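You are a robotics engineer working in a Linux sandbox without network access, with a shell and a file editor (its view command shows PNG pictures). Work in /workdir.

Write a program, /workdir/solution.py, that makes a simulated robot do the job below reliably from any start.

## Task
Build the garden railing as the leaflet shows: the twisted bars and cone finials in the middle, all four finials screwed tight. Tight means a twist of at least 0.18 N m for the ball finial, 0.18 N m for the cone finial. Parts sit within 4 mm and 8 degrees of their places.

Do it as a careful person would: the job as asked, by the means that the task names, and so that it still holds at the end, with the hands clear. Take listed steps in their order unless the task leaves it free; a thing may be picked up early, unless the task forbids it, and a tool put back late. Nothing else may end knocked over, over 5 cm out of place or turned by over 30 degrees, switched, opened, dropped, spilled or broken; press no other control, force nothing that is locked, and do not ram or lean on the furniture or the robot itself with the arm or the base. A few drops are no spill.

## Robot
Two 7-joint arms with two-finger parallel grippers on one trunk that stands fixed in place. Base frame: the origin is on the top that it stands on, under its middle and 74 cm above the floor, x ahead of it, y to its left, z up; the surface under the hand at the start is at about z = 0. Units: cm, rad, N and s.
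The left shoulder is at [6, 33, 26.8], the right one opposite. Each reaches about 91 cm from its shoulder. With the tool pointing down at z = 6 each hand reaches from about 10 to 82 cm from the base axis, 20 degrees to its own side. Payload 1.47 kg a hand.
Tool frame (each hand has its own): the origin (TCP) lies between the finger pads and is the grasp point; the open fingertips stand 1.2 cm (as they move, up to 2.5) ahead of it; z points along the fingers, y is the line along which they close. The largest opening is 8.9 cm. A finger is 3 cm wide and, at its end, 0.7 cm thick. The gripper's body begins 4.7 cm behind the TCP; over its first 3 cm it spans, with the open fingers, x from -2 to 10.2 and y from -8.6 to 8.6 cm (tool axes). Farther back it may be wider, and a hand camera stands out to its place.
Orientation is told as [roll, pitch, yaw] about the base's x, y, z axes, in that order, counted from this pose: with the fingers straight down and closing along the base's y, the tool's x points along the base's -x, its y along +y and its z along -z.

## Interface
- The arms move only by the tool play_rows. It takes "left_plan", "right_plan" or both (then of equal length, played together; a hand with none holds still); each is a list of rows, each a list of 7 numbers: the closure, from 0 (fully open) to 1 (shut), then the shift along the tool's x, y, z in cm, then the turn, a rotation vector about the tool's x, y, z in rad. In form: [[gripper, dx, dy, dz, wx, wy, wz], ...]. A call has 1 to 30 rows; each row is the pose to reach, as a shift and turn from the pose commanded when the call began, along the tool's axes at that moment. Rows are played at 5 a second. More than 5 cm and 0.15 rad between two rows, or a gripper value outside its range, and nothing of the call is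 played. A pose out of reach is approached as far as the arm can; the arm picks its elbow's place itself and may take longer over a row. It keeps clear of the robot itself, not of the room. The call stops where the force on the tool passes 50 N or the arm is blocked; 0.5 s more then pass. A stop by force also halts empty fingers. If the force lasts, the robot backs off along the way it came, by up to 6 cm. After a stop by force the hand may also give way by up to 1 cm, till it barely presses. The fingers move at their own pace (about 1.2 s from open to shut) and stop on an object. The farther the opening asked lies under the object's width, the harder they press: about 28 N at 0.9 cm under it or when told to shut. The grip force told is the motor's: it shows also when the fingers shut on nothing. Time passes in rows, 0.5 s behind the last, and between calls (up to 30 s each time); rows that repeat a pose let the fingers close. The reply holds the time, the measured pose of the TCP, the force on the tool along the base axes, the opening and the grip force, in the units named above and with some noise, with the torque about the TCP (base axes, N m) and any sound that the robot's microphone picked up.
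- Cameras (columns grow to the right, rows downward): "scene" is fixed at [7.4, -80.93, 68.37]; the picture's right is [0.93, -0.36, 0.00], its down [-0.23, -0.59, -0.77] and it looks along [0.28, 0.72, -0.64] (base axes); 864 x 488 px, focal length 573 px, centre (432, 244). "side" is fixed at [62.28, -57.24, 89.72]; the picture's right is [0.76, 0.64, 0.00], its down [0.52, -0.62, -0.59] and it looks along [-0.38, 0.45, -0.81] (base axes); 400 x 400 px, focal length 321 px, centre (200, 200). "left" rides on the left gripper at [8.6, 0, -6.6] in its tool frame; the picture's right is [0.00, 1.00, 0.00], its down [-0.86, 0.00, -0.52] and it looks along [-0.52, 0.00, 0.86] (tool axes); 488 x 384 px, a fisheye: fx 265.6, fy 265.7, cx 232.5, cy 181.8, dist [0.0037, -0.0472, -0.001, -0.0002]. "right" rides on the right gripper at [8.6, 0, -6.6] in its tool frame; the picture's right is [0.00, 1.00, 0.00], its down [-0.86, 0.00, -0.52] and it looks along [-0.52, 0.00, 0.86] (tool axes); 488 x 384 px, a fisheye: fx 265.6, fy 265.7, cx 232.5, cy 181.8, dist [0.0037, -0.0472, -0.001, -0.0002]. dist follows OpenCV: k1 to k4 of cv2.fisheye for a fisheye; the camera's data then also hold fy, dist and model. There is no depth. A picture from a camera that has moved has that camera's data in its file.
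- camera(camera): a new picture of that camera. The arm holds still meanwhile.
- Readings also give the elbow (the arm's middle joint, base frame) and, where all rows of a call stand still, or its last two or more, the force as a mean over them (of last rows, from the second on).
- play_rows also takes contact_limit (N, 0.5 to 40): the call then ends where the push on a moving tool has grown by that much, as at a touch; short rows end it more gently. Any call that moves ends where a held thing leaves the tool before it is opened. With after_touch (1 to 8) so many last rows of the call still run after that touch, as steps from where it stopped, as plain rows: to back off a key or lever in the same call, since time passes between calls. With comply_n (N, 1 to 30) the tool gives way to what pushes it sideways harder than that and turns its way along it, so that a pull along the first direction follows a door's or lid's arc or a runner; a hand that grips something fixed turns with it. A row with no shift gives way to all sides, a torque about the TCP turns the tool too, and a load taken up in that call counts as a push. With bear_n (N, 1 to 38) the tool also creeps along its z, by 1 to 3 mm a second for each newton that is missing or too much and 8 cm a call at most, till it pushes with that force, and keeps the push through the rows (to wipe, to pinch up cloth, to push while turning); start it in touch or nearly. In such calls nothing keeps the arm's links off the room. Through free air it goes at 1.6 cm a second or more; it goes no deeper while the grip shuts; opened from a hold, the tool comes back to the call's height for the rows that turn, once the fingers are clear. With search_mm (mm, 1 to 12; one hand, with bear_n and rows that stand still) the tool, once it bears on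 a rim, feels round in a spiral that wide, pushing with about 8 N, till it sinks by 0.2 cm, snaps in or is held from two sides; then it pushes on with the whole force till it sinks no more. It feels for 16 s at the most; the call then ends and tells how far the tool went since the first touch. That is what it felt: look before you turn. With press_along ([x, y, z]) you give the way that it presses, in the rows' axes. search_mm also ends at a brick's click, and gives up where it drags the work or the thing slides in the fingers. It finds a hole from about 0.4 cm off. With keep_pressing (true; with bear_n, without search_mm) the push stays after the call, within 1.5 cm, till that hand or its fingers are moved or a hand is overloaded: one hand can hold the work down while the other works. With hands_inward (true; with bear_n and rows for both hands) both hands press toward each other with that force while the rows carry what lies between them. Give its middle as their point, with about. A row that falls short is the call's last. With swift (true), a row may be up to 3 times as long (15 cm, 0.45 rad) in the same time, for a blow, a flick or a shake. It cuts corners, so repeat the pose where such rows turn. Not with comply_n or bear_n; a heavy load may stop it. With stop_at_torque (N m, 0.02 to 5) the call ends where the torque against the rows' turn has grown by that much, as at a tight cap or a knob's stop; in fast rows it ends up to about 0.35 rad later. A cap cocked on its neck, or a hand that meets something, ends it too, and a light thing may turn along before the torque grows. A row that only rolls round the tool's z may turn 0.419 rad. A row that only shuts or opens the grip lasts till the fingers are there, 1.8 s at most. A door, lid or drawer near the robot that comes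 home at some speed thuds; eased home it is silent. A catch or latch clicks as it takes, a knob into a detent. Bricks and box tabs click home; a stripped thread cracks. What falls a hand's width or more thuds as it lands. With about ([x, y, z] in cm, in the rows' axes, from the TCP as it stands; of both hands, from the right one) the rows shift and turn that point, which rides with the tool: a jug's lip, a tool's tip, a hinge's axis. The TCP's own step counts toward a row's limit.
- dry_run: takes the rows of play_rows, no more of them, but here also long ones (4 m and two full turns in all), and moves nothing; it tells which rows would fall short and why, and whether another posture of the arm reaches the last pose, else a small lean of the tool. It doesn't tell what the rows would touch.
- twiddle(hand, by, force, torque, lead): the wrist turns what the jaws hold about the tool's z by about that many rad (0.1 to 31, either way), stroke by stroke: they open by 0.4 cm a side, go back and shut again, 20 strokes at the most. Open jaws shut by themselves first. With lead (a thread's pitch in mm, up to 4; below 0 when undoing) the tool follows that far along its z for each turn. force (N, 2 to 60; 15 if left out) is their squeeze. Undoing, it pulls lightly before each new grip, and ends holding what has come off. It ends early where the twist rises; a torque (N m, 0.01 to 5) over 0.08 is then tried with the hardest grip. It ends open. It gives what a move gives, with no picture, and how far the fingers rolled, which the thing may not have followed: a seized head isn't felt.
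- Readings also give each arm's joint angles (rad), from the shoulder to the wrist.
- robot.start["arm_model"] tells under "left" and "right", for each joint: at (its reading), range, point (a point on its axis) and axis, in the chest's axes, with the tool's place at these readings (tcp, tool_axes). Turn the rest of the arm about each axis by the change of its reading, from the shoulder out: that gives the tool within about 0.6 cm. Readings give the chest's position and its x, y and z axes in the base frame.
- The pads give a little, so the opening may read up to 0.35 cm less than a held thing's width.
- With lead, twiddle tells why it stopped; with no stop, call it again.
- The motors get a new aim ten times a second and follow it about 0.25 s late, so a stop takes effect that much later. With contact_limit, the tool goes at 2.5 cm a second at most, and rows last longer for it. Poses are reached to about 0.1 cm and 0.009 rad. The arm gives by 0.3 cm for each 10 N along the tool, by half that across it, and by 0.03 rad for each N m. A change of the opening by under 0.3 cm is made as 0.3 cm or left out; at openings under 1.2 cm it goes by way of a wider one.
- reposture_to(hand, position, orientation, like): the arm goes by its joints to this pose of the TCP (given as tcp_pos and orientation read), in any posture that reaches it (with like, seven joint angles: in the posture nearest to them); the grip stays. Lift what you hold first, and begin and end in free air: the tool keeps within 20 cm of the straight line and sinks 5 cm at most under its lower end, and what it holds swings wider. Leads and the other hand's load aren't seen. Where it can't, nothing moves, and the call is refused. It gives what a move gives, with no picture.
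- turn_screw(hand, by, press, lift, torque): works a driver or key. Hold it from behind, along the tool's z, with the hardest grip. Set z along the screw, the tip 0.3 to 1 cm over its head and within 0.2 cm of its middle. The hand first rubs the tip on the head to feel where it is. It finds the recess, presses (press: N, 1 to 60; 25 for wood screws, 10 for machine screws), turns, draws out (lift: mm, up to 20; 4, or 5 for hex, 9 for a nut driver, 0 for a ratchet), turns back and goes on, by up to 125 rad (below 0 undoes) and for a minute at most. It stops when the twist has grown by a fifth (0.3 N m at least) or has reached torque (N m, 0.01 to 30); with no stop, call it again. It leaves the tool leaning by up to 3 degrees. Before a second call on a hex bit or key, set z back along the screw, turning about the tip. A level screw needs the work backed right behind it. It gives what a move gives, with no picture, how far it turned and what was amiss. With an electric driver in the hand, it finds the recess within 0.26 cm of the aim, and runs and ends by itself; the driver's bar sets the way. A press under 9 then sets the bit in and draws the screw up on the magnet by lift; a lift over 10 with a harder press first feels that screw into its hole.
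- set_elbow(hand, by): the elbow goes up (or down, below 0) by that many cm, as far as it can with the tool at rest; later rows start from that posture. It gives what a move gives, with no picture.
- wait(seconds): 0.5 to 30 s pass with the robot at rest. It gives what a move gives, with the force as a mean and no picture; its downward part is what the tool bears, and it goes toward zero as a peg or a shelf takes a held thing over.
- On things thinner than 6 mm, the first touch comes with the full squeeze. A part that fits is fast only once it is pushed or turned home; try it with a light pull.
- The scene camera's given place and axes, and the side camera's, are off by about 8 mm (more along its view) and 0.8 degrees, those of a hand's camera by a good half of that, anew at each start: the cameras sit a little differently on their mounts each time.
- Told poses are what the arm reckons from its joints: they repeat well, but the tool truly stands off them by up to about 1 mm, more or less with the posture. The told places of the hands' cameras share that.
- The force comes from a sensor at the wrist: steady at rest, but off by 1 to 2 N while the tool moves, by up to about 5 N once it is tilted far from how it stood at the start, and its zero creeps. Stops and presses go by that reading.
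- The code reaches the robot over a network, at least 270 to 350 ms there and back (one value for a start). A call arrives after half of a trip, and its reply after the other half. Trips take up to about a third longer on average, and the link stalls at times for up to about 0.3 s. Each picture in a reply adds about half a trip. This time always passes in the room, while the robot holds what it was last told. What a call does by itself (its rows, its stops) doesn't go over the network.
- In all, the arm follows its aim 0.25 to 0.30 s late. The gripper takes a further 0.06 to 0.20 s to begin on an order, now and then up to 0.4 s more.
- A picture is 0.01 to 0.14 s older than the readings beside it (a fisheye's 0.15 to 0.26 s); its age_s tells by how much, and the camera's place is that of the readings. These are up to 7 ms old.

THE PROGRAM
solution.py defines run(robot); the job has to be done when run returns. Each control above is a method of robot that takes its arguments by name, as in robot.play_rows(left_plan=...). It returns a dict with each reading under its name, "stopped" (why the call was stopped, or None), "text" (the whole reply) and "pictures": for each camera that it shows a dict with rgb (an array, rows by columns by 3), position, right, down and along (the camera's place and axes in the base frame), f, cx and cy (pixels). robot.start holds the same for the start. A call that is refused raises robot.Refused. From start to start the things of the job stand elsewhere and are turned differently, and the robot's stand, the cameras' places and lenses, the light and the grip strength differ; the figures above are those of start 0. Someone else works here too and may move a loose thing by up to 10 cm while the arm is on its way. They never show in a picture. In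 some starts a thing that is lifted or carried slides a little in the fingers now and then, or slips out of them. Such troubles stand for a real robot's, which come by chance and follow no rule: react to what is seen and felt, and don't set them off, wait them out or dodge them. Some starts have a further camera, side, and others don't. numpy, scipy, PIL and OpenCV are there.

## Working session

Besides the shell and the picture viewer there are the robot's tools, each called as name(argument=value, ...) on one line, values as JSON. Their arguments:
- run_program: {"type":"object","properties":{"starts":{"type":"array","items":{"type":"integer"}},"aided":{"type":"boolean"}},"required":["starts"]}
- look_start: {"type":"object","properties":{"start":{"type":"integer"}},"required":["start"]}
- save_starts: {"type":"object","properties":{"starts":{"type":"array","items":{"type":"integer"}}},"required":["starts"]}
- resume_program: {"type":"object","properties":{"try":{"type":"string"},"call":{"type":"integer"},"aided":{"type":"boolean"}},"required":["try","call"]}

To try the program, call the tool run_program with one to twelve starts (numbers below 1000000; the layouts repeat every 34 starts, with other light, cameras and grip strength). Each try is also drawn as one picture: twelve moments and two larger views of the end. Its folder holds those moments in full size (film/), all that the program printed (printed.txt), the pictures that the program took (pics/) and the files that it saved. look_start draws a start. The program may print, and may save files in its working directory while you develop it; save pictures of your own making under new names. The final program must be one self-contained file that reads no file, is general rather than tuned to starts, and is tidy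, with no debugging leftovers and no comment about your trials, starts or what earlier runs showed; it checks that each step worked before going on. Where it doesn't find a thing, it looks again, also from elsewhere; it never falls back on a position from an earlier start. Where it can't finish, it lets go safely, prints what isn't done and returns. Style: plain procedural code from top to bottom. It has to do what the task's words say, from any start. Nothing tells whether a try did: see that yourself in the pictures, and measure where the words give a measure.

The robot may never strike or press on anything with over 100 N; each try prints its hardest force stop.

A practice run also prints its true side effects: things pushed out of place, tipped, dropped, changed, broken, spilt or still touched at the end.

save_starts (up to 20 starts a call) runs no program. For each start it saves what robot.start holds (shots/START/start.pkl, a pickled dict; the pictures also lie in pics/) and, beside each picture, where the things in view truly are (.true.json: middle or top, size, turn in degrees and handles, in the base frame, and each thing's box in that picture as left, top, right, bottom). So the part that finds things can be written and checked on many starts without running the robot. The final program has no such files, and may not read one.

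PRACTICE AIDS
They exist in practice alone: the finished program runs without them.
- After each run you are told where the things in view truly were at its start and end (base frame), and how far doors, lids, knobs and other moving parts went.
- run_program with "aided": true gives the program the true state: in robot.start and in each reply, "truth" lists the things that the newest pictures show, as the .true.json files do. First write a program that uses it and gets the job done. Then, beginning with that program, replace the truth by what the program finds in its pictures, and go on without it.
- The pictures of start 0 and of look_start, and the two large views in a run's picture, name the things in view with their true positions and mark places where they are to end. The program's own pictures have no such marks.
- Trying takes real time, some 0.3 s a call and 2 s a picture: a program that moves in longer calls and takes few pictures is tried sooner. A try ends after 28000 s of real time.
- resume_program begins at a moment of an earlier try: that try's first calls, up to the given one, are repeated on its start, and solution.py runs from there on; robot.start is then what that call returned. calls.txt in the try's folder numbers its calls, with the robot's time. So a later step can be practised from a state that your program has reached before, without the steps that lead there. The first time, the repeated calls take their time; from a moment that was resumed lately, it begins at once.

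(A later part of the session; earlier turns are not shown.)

```bash
cd /workdir; ls; ls dev tmp | head -100; cat dev/p2_motion.py
```

```text
data
dev
dev_016
dev_017
dev_018
dev_019
dev_020
dev_021
dev_022
dev_023
pics
runs
shots
solution.py
start0
tmp
dev:
base0.py
base1.py
build.sh
e1.py
e10.py
e2.py
e3.py
e4.py
e5.py
e6.py
e7.py
e8.py
e9.py
exp_common.py
final.py
hooks.py
p1_shapes.py
p2_motion.py
p3_vision.py
p4_find.py
p5_steps.py
parts.txt
vis0.py

tmp:
a.png
b.png
b1.py
b2.py
b3.py
b4.py
b5.py
c1.py
calls.py
cases.py
crop.py
dg.py
diag.py
drops.py
e1.py
e2.py
e3.py
e4.py
e5.py
e6.py
e7.py
ed.py
env.py
ev.sh
f1.py
f2.py
f3.py
f4.py
f5.py
f6.py
f7.py
final.py
fingers.pkl
fp.pkl
from.sh
hb.py
ikemu.py
k.sh
kin.py
lean.txt
lf.py
lf2.py
lf3.py
lf4.py
lg.sh
lint.py
lint2.py
log.sh
ls_over.py
m1.py
m2.py
m3.py
m_foot.py
m_parts.py
mk_truth.py
mock.py
mont.py
o1.txt
o2.txt
own.py
p1.txt
p2.txt
p5_before.py
pics.py
plan_all.py
plan_test.py
pre_wrap
r1.py
r2.out
r2.py
r3.py
r3a.out
r3b.out
rails.py


# ---------------------------------------------------------------- arms: kinematics and clearance

OPEN, EMPTY = 8.88, 0.3  # the widest opening, and the one under which the fingers hold nothing
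SLIP = 4.0  # how far a bar may have slid down in the fingers
GIVE_UP = 3  # after so many failures a pose is not tried again in the same step
PARKED = np.array([0, -0.6, 0, 1.6, 0, 1.2, 0])
STANCES = [(0, 0), (0.5, 0), (-0.5, 0), (1.1, 0), (-1.1, 0), (0, 2.7), (0, -2.7), (0, 1.9), (0, -1.9)]  # see postures
LENS = pose((8.6, 0, -6.6), np.array([[0, 1, 0], [-0.8559, 0, -0.5172], [-0.5172, 0, 0.8559]]).T)


def load_arms(start):
    for hand in HANDS:
        model = start["arm_model"][hand]
        axes = np.array(model["axis"], float)
        axes /= np.linalg.norm(axes, axis=1)[:, None]
        left, _, right = np.linalg.svd(np.array(model["tool_axes"], float).T)
        S["arm"][hand] = {"axes": axes, "cross": np.array([np.cross(np.eye(3), axis) for axis in axes]),
                          "points": np.array(model["point"], float), "at": np.array(model["at"], float),
                          "range": np.array(model["range"], float), "tool": pose(model["tcp"], left @ right),
                          "chest": np.array(start["chest position"], float)}


def shoulder(hand):
    return S["arm"][hand]["points"][0] + S["arm"][hand]["chest"]


def chain(hand, joints):
    """For each row of joint angles: a point on every joint axis, the axes, and the tool's pose."""
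    arm = S["arm"][hand]
    axes, place = np.tile(np.eye(3), (len(joints), 1, 1)), np.tile(arm["chest"], (len(joints), 1))
    points, directions = [], []
    for k in range(7):
        point, cross, angle = arm["points"][k], arm["cross"][k], (joints[:, k] - arm["at"][k])[:, None, None]
        points.append(axes @ point + place)
        directions.append(axes @ arm["axes"][k])
        axes = axes @ (np.eye(3) + np.sin(angle) * cross + (1 - np.cos(angle)) * (cross @ cross))
        place = points[-1] - axes @ point
    tools = np.tile(np.eye(4), (len(joints), 1, 1))
    tools[:, :3, :3], tools[:, :3, 3] = axes, place
    return np.stack(points, 1), np.stack(directions, 1), tools @ arm["tool"]


def solve(hand, joints, goals, rounds, weights=np.ones(7)):
    """Damped least squares from the given angles; returns the angles and whether they reach the goals."""
    joints = joints.copy()
    for _ in range(rounds + 1):
        points, axes, tools = chain(hand, joints)
        miss = np.hstack([(goals[:, :3, 3] - tools[:, :3, 3]) / 30,
                          turn_vector(goals[:, :3, :3] @ tools[:, :3, :3].transpose(0, 2, 1))])
        jacobian = np.concatenate([np.cross(axes, tools[:, None, :3, 3] - points) / 30, axes], 2)
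        weighted = jacobian * weights[:, None]
        square = jacobian.transpose(0, 2, 1) @ weighted + 2e-4 * np.eye(6)
        step = (weighted @ np.linalg.solve(square, miss[:, :, None]))[:, :, 0]
        joints += step * np.minimum(1, 0.5 / np.maximum(abs(step).max(1), 1e-9))[:, None]
    return joints, np.linalg.norm(miss, axis=1) < 0.004


def slack(hand, joints):
    """How far each posture is from a joint's end or from a stretched elbow."""
    ends = S["arm"][hand]["range"]
    return np.minimum(np.minimum(joints - ends[:, 0], ends[:, 1] - joints).min(-1), joints[..., 3] - 0.42)


def postures(hand, goals, swivel, flip):
    """Elbow-up postures for the goals, with the upper arm's roll at the swivel, or else the forearm's at the flip."""
    arm = S["arm"][hand]
    joints = np.tile([0, -0.2, swivel, 2.4 if flip else 1.9, flip, -0.8 if flip else 1.4, 0], (len(goals), 1))
    wrist = goals[:, :3, 3] - 20 * goals[:, :3, 2] - shoulder(hand)
    now = chain(hand, joints)[2][:, :3, 3] - shoulder(hand)
    joints[:, 0] = wrap(np.arctan2(wrist[:, 1], wrist[:, 0]) - np.arctan2(now[:, 1], now[:, 0])) * arm["axes"][0, 2]
    _, axes, tools = chain(hand, joints)
    twist = tools[:, :3, :3].transpose(0, 2, 1) @ goals[:, :3, :3]
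    joints[:, 6] = (np.arctan2(twist[:, 1, 0] - twist[:, 0, 1], twist[:, 0, 0] + twist[:, 1, 1])
                    * (axes[:, 6] * tools[:, :3, 2]).sum(1))
    joints, good = solve(hand, joints, goals, 16, np.array([1, 1, flip != 0, 1, flip == 0, 1, 1.0]))
    joints[:, ::2] = wrap(joints[:, ::2])
    return joints, good


def follow(hand, joints, starts, goals, steps):
    """The postures that the arm passes on straight tool moves, and whether it gets through."""
    passed, good = [], np.ones(len(joints), bool)
    spin = turn_vector(starts[:, :3, :3].transpose(0, 2, 1) @ goals[:, :3, :3])
    for share in np.arange(1, steps + 1) / steps:
        now = starts * (1 - share) + goals * share
        now[:, :3, :3] = starts[:, :3, :3] @ Rotation.from_rotvec(spin * share).as_matrix()
        before = joints
        joints, reached = solve(hand, joints, now, 3)
        good &= reached & (abs(joints - before).max(1) < 0.7) & (slack(hand, joints) > 0.06)
        passed.append(joints)
    return np.stack(passed, 1), good


def hand_spheres(gap):
    """Spheres (x, y, z, radius) that cover the gripper, in the tool frame."""
    tip, inner = tip_ahead(gap), gap / 2
    finger = [(0.35, 0.35, 0.36, (-1.2, -0.4, 0.4, 1.2)), (0.35, 1.1, 0.4, (-1.15, 0, 1.15)),
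              (0.7, 2.2, 0.8, (-0.85, 0.85)), (0.7, 3.5, 0.9, (-0.8, 0.8)), (1.4, 5.0, 1.4, (-0.6, 0.6)),
              (2.8, 6.6, 1.9, (0,))]
    spheres = [(x, side * (inner + out), tip - back, radius)
               for side in (1, -1) for out, back, radius, xs in finger for x in xs]
    spheres += [(0, y, -6.7, 2.1) for y in (-3, -1, 1, 3)] + [(0, y, -10, 3.2) for y in (-3.2, 0, 3.2)]
    spheres += [(0, 0, z, 4.6) for z in (-13.5, -18, -22, -26)] + [(0, y, -15, 1.6) for y in (-5.2, 5.2)]
    spheres += [(-3.9, y, z, 1.7) for y in (-0.9, 0.9) for z in (-8.7, -11)]
    spheres += [(8.8, 0, -7.1, 2.3), (6.6, 0, -9.4, 1.4), (4.6, 0, -10.9, 1.4)]
    return np.array(spheres, float)


def load_spheres(kind, held):
    """Spheres that cover a part held at this pose in the tool frame."""
    if kind in PROFILES:
        own = np.array([(0, 0, z, r) for r, z in PROFILES[kind] if r - 0.3 < z < PROFILES[kind][-1][1] - r + 0.3])
    elif kind in BARS:
        own = np.array([(0, 0, z, 0.7) for z in np.linspace(0.7 - SLIP, 18.3, 16)])
    else:
        own = [(x, y, 0.4, 0.45) for x in np.linspace(-13.4, 13.4, 21) for y in (-0.8, 0.8)]
        own = np.array(own + [(x, 0, 1.7, 1.7) for x in (-14, 14) if kind == "scrolled"])
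    return np.column_stack([apply(held, own[:, :3]), own[:, 3]])


def link_spheres(points, axes):
    """Spheres along forearm and wrist (the first seven) and upper arm, for the output of chain."""
    base, elbow, wrist = points[:, 1], points[:, 3], points[:, 5]
    centres = [wrist, wrist + 5 * axes[:, 5], wrist - 5 * axes[:, 5]]
    centres += [wrist + (elbow - wrist) * share for share in (0.2, 0.4, 0.6, 0.8)]
    centres += [elbow + 4 * axes[:, 3], elbow - 4 * axes[:, 3], elbow * 0.7 + base * 0.3, elbow * 0.4 + base * 0.6]
    return np.stack(centres, 1), np.array([5.5, 5, 5, 6.5, 6.5, 7, 7.5, 7, 7, 7.5, 7.5])


def other(hand):
    return HANDS[1 - HANDS.index(hand)]


def column(hand):
    """The arm's base, with the distance that the robot keeps from it."""
    base = shoulder(hand)
    return [(pose(base * (1, 1, 0.2)), (0, 0, 5.3), 7.7), (pose(base * (1, 1, 0.7)), (0, 0, 9), 7.0),
            (pose(base * (1, 1, 0) + (0.9, 0, 0)), (0, 0, 3), 7.7),
            (pose(base * (1, 1, 0) + (-7, 0, 3.5)), (2, 1, 1), 1.5)]


def boxes_of(thing):
    """Rounded boxes (frame, half sizes, rounding) that cover a thing."""
    return [(thing["pose"] @ pose(middle, turn((sum(roll), 0, 0))), half, rounding)
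            for middle, half, rounding, *roll in BOXES[thing["kind"]]]


def solid_boxes(skip=()):
    """Rounded boxes for the robot's post and the things on the table."""
    boxes = [(pose((0, 0, 4)), (0, 0, 4), 5.5), (pose((-3, 0, 10)), (6, 2, 0.5), 2), (pose((-6, 0, 45)), (4, 0, 35), 3)]
    return boxes + [box for thing in besides(*skip) for box in boxes_of(thing)]


def fixtures(skip=()):
    return solid_boxes(skip) + S["room"]


def obstacles(hand, skip=(), alone=False):
    """The fixtures and the other arm, as it stands or, for a hand that works alone, as it is parked."""
    points, axes, tools = chain(other(hand), (PARKED if alone else joints_now(other(hand)))[None])
    centres, radii = link_spheres(points, axes)
    margin = 6.7 if alone or S["parked"][other(hand)] else 1
    arm = [(pose(centre), (0, 0, 0), radius + margin)
           for centre, radius in zip([*centres[0], shoulder(other(hand))], [*radii, 7])]
    arm += [(frame, half, rounding + 1.5) for frame, half, rounding in column(other(hand))]
    return fixtures(skip) + arm + [(tools[0] @ pose((2.5, 0, -12)), (5, 5, 12), 4.5)]


def box_distance(boxes, centres):
    """Distance of each point from the nearest box."""
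    nearest = np.full(centres.shape[:-1], np.inf, np.float32)
    centres = centres.astype(np.float32)
    for frame, half, rounding in boxes:
        out = abs((centres - np.float32(frame[:3, 3])) @ np.float32(frame[:3, :3])) - np.float32(half)
        inside = np.minimum(np.maximum(np.maximum(out[..., 0], out[..., 1]), out[..., 2]), 0)
        np.maximum(out, 0, out=out)
        np.minimum(nearest, np.sqrt(np.einsum("...k,...k", out, out)) + inside - rounding, out=nearest)
    return nearest


def arm_spheres(hand, joints, spheres):
    """For each posture the centres of these tool spheres and then of the links' spheres, and the radii of all."""
    points, axes, tools = chain(hand, joints)
    links, link_radii = link_spheres(points, axes)
    centres = np.concatenate([spheres[:, :3] @ tools[:, :3, :3].transpose(0, 2, 1) + tools[:, None, :3, 3], links], 1)
    return centres, np.concatenate([spheres[:, 3] + np.clip(-spheres[:, 2] - 3, 0, 10) * 0.06, link_radii + 0.8])


def eased(room, leeway):
    """Room that is short of 1 cm, made to look less short."""
    return room + leeway * np.maximum(1 - room, 0) / 2


def clearance(hand, joints, spheres, boxes, floor=0.0, leeway=0.0):
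    """For each posture, the least room of the arm with these tool spheres.

    floor lowers the table for the fingers; leeway lets the arm come nearer to itself, which the robot watches anyway.
    """
    centres, radii = arm_spheres(hand, joints, spheres)
    lowered = floor * np.concatenate([spheres[:, 2] > -2.2, np.zeros(len(radii) - len(spheres))])
    room = np.minimum(box_distance(boxes, centres), centres[..., 2] + lowered) - radii
    own = box_distance(column(hand), centres[:, :-6]) - radii[:-6]
    upper = (np.linalg.norm(centres[:, :len(spheres) + 3, None] - centres[:, None, -4:], axis=3).min(2)
             - radii[:len(spheres) + 3] - 5)
    return np.minimum(room.min(1), eased(np.minimum(own.min(1), upper.min(1)), leeway))


def failures(hand, option):
    """How often this hand has failed at the last pose of the option."""
    gaps = [apart(tool, option["path"][-1]) for failed_hand, tool in S["failed"] if failed_hand == hand]
    return sum(distance < 2 and angle < 0.3 for distance, angle in gaps)


def blame(option, times=1):
    S["failed"] += [(option["hand"], option["path"][-1])] * times


def choose(hand, options, gap, skip=(), alone=False, floor=1.5, stances=STANCES):
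    """Ranks options {"path": tool poses, "cost": number} by whether the arm can follow them, and by their room."""
    spheres, boxes, ranked = hand_spheres(gap), obstacles(hand, skip, alone), {}
    counts = [failures(hand, option) for option in options]
    options = [dict(option, cost=option["cost"] + 4 * count)
               for option, count in zip(options, counts) if count < GIVE_UP]
    for swivel, flip in stances:
        todo = [k for k in range(len(options)) if k not in ranked or ranked[k]["room"] < 1.0]
        if not todo:
            break
        paths = np.array([options[k]["path"] for k in todo])
        joints, good = postures(hand, paths[:, 0], swivel, flip)
        good &= slack(hand, joints) > 0.1
        todo, paths, passed = np.array(todo)[good], paths[good], joints[good][:, None]
        if not len(todo):
            continue
        good = np.ones(len(todo), bool)
        for leg in range(paths.shape[1] - 1):
            distance, angle = np.max([apart(path[leg], path[leg + 1]) for path in paths], 0)
            steps = int(np.clip(max(distance / 2.5, angle / 0.25), 1, 8))
            more, through = follow(hand, passed[:, -1], paths[:, leg], paths[:, leg + 1], steps)
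            passed, good = np.concatenate([passed, more], 1), good & through
        for k, row in zip(todo[good], passed[good]):
            room, ease = clearance(hand, row, spheres, boxes, floor, S["leeway"]).min(), slack(hand, row).min()
            score = 2 * min(room, 1.0) + 0.3 * min(room, 3.0) + 2 * min(ease, 0.4) - 20 * (room <= 0)
            score -= 0.3 * abs(swivel) + 2 * abs(flip) + options[k]["cost"]
            if k not in ranked or score > ranked[k]["score"]:
                ranked[k] = dict(options[k], hand=hand, joints=row[0], room=room, score=score, flip=flip)
    return sorted(ranked.values(), key=lambda option: -option["score"])


# ---------------------------------------------------------------- arms: moves

def keep(reply):
    S["reply"] = reply
    return reply


def reading(hand, name):
    return np.array(S["reply"][f"{hand}_{name}"], float)


def joints_now(hand):
    return reading(hand, "joint angles")


def gap_now(hand):
    return float(reading(hand, "finger_gap"))


def tool_now(hand):
    roll, pitch, yaw = reading(hand, "orientation")
    return tool_pose(reading(hand, "tcp_pos"), yaw, pitch, roll)


def pause(seconds=0.5):
    return keep(S["robot"].wait(seconds=seconds))


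def play(hand, poses, gap=None, **how):
    """Plays one row per pose. Returns why the call was stopped, or None."""
    if gap is not None:
        S["closure"][hand] = float(np.clip(1 - gap / OPEN, 0, 1))
    reply = keep(S["robot"].play_rows(**{f"{hand}_plan": rows_for(hand, poses)}, **how))
    distance, angle = apart(tool_now(hand), poses[-1])
    short = "bear_n" not in how and (distance > 0.6 or angle > 0.05)
    S["aim"][hand] = tool_now(hand) if reply["stopped"] or short or "bear_n" in how else poses[-1]
    debug_move(hand, reply, short)
    return reply["stopped"] or ("fell short" if short else None)


def slide(hand, goal, gap=None, step=2.5, **how):
    """A straight tool move. Returns why it was stopped, or None."""
    start = S["aim"][hand]
    distance, angle = apart(start, goal)
    count = int(np.ceil(max(distance / step, angle / 0.12, 1e-6)))
    poses = [between(start, goal, (k + 1) / count) for k in range(count)]
    for first in range(0, count, 24):
        stopped = play(hand, poses[first:first + 24], gap, **how)
        if stopped:
            return stopped
    return None


def set_gap(hand, gap):
    play(hand, [S["aim"][hand]], gap)
    return gap_now(hand)


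def hoists(hand, posture, tool, heights, spheres, boxes, stray=0):
    """For each height a (tool pose, posture) that a straight and clear move up from this one leads to, or None.

    To get out of a cramped place, the move may stray so far to any side, and then pass things more closely.
    """
    home = (shoulder(hand) - tool[:3, 3]) * (1, 1, 0)
    far, tops = norm(home), []
    for height in heights:
        rise = max(height - tool[2, 3], 0)
        reach = np.sqrt(max(60 ** 2 - max(height - 2, 0) ** 2, 400))
        pull = np.clip(far - reach - 6, 0, rise) if far > 30 else -min(30 - far, rise)
        shifts = [home / far * pull * share for share in ((0, 0.5, 1) if far > 26 else (1, 0.5, 0))]
        shifts += [min(stray, rise) * turn((0, 0, angle))[:, 0] for angle in spins(8) if stray]
        tops += [shifted(raised(tool, rise), shift) for shift in shifts]
    tops = np.array(tops)
    passed, good = follow(hand, np.tile(posture, (len(tops), 1)), np.tile(tool, (len(tops), 1, 1)), tops, 8)
    good |= np.linalg.norm(tops[:, :3, 3] - tool[:3, 3], axis=1) < 0.01
    room = clearance(hand, np.vstack([posture, *passed]), spheres, boxes)
    good &= room[1:].reshape(len(tops), -1).min(1) > min(room[0] - 0.2, 0.3 if stray else 1.0)
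    return [next(((tops[k], passed[k, -1]) for k in row if good[k]), None)
            for row in np.arange(len(tops)).reshape(len(heights), -1)]


def swing_room(hand, stops, spheres, boxes):
    """The least room on joint moves through the postures.

    Less of it is asked for close to a cramped first or last posture, and more of it by the light leaflet.
    """
    passed = np.vstack([np.linspace(a, b, int(4 + 9 * abs(b - a).max())) for a, b in zip(stops, stops[1:])])
    rooms = [clearance(hand, passed, spheres, boxes)]
    for leaflet in of_kind("leaflet"):
        centres, radii = arm_spheres(hand, passed, spheres)
        rooms.append(0.55 * ((box_distance(boxes_of(leaflet), centres) - radii).min(1) - 1))
    excuses = [[0.8 - room[end] - 4 * abs(passed - passed[end]).max(1) for end in (0, -1)] for room in rooms]
    return (np.array(rooms) + np.maximum(np.max(excuses, 1), 0)).min()


def route(hand, joints, goal, load, detour, stray):
    """A clear way to a posture: up, across by the joints, and down.

    Returns the top of the way up and the postures across, or None.
    """
    gap = max(gap_now(hand), OPEN * (1 - S["closure"][hand]))
    spheres = hand_spheres(gap) if load is None else np.vstack([hand_spheres(gap), load])
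    boxes, start = obstacles(hand), S["aim"][hand]
    heights = [h for h in range(8, 60, 4) if h > min(start[2, 3], goal[2, 3]) - 4]
    ups = hoists(hand, joints_now(hand), start, heights, spheres, boxes, stray)
    downs = hoists(hand, joints, goal, heights, spheres, boxes)
    ways = [(up[0], [up[1], down[1]]) for up, down in zip(ups, downs) if up and down]
    detours = []
    for top, (first, last) in [ways[k] for k in S["dice"].integers(len(ways), size=60)] if ways else ():
        via = (first + last) / 2 + S["dice"].normal(size=7) * (0.4, 0.4, 0.2, 0.4, 0.2, 0.4, 1.2)
        detours += [(top, [first, via, last])] * bool(slack(hand, via) > 0.1)
    best, least, ample = None, 0.3, 2.5 if load is None else 1.6
    for way in detours if detour else ways + detours:
        if least > (ample if detour or len(way[1]) == 2 else 1.0):
            break
        room = swing_room(hand, way[1], spheres, boxes)
        if room > least + 0.3:
            best, least = way, room
    return best


def swing(hand, joints, retries=2):
    """Moves by the joints, in pieces so short that the robot takes the direct way. Returns whether it got there."""
    start = joints_now(hand)
    points, _, tools = chain(hand, np.linspace(start, joints, 9))
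    places = tools[:, :3, 3]
    bulge = places - np.linspace(places[0], places[-1], 9)
    if np.linalg.norm(bulge, axis=1).max() > 14 or bulge[:, 2].min() < -3.5:
        return swing(hand, (start + joints) / 2, retries) and swing(hand, joints, retries)
    angles = Rotation.from_matrix(tools[-1, :3, :3] @ DOWNWARD).as_euler("xyz")
    try:
        reply = keep(S["robot"].reposture_to(hand=hand, position=places[-1].tolist(), orientation=angles.tolist(),
                                             like=joints.tolist()))
    except S["robot"].Refused:
        debug("refused", start.round(1), joints.round(1))
        return retries > 0 and swing(hand, (start + joints) / 2, retries - 1) and swing(hand, joints, retries - 1)
    S["aim"][hand] = tool_now(hand) if reply["stopped"] else tools[-1]
    debug_move(hand, reply, False)
    reached = chain(hand, joints_now(hand)[None])[0][0]
    return not reply["stopped"] and np.linalg.norm(reached - points[-1], axis=1).max() < 7


def travel(hand, option, load=None):
    """Takes the hand to the first pose of a ranked option. Returns whether it got there."""
    goal = option["path"][0]
    for attempt in range(3):
        ways = (route(hand, option["joints"], goal, load, attempt > 0, stray) for stray in (0, 6, 12))
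        way = next(filter(None, ways), None)
        if way is None or load is not None and gap_now(hand) < EMPTY:
            debug("no route")
            return False
        top, stops = way
        debug("detour", attempt) if len(stops) > 2 else None
        S["parked"][hand] = False
        if apart(top, S["aim"][hand])[0] > 0.3 and slide(hand, top, step=4):
            continue
        if all(swing(hand, posture) for posture in stops[1:]):
            return apart(S["aim"][hand], goal)[0] < 0.15 or not slide(hand, goal, step=4)
    return False


def rows_for(hand, poses):
    steps = [inverse(S["aim"][hand]) @ goal for goal in poses]
    return [[S["closure"][hand], *map(float, step[:3, 3]), *map(float, turn_vector(step[:3, :3]))] for step in steps]


def in_reach(hand, poses):
    rows = rows_for(hand, poses)
    return not rows or "every row is in reach" in S["robot"].dry_run(**{f"{hand}_plan": rows})["text"]


def go(ranked, load=None, least=0.0, tries=6):
    """Travels to the best option that has room and a clear way, and returns it; None if there is none."""
    for option in [option for option in ranked if option["room"] > least][:tries]:
        arrived = travel(option["hand"], option, load)
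        if load is not None and gap_now(option["hand"]) < EMPTY:
            raise Astray("the part has left the fingers")
        if arrived and in_reach(option["hand"], option["path"][1:]):
            return option
        blame(option, GIVE_UP if arrived else 1)
        debug("option failed", option["path"][0][:3, 3], option["room"])
    return None


def park(hand):
    """Folds the arm high over its own base."""
    joints = np.r_[PARKED[:6], np.clip(joints_now(hand)[6], -2.6, 2.6)]
    if not S["parked"][hand]:
        S["parked"][hand] = travel(hand, {"path": chain(hand, joints[None])[2], "joints": joints})
        debug("parked", hand, S["parked"][hand])


def employ(hand):
    park(other(hand))
    S["busy"] = hand
```

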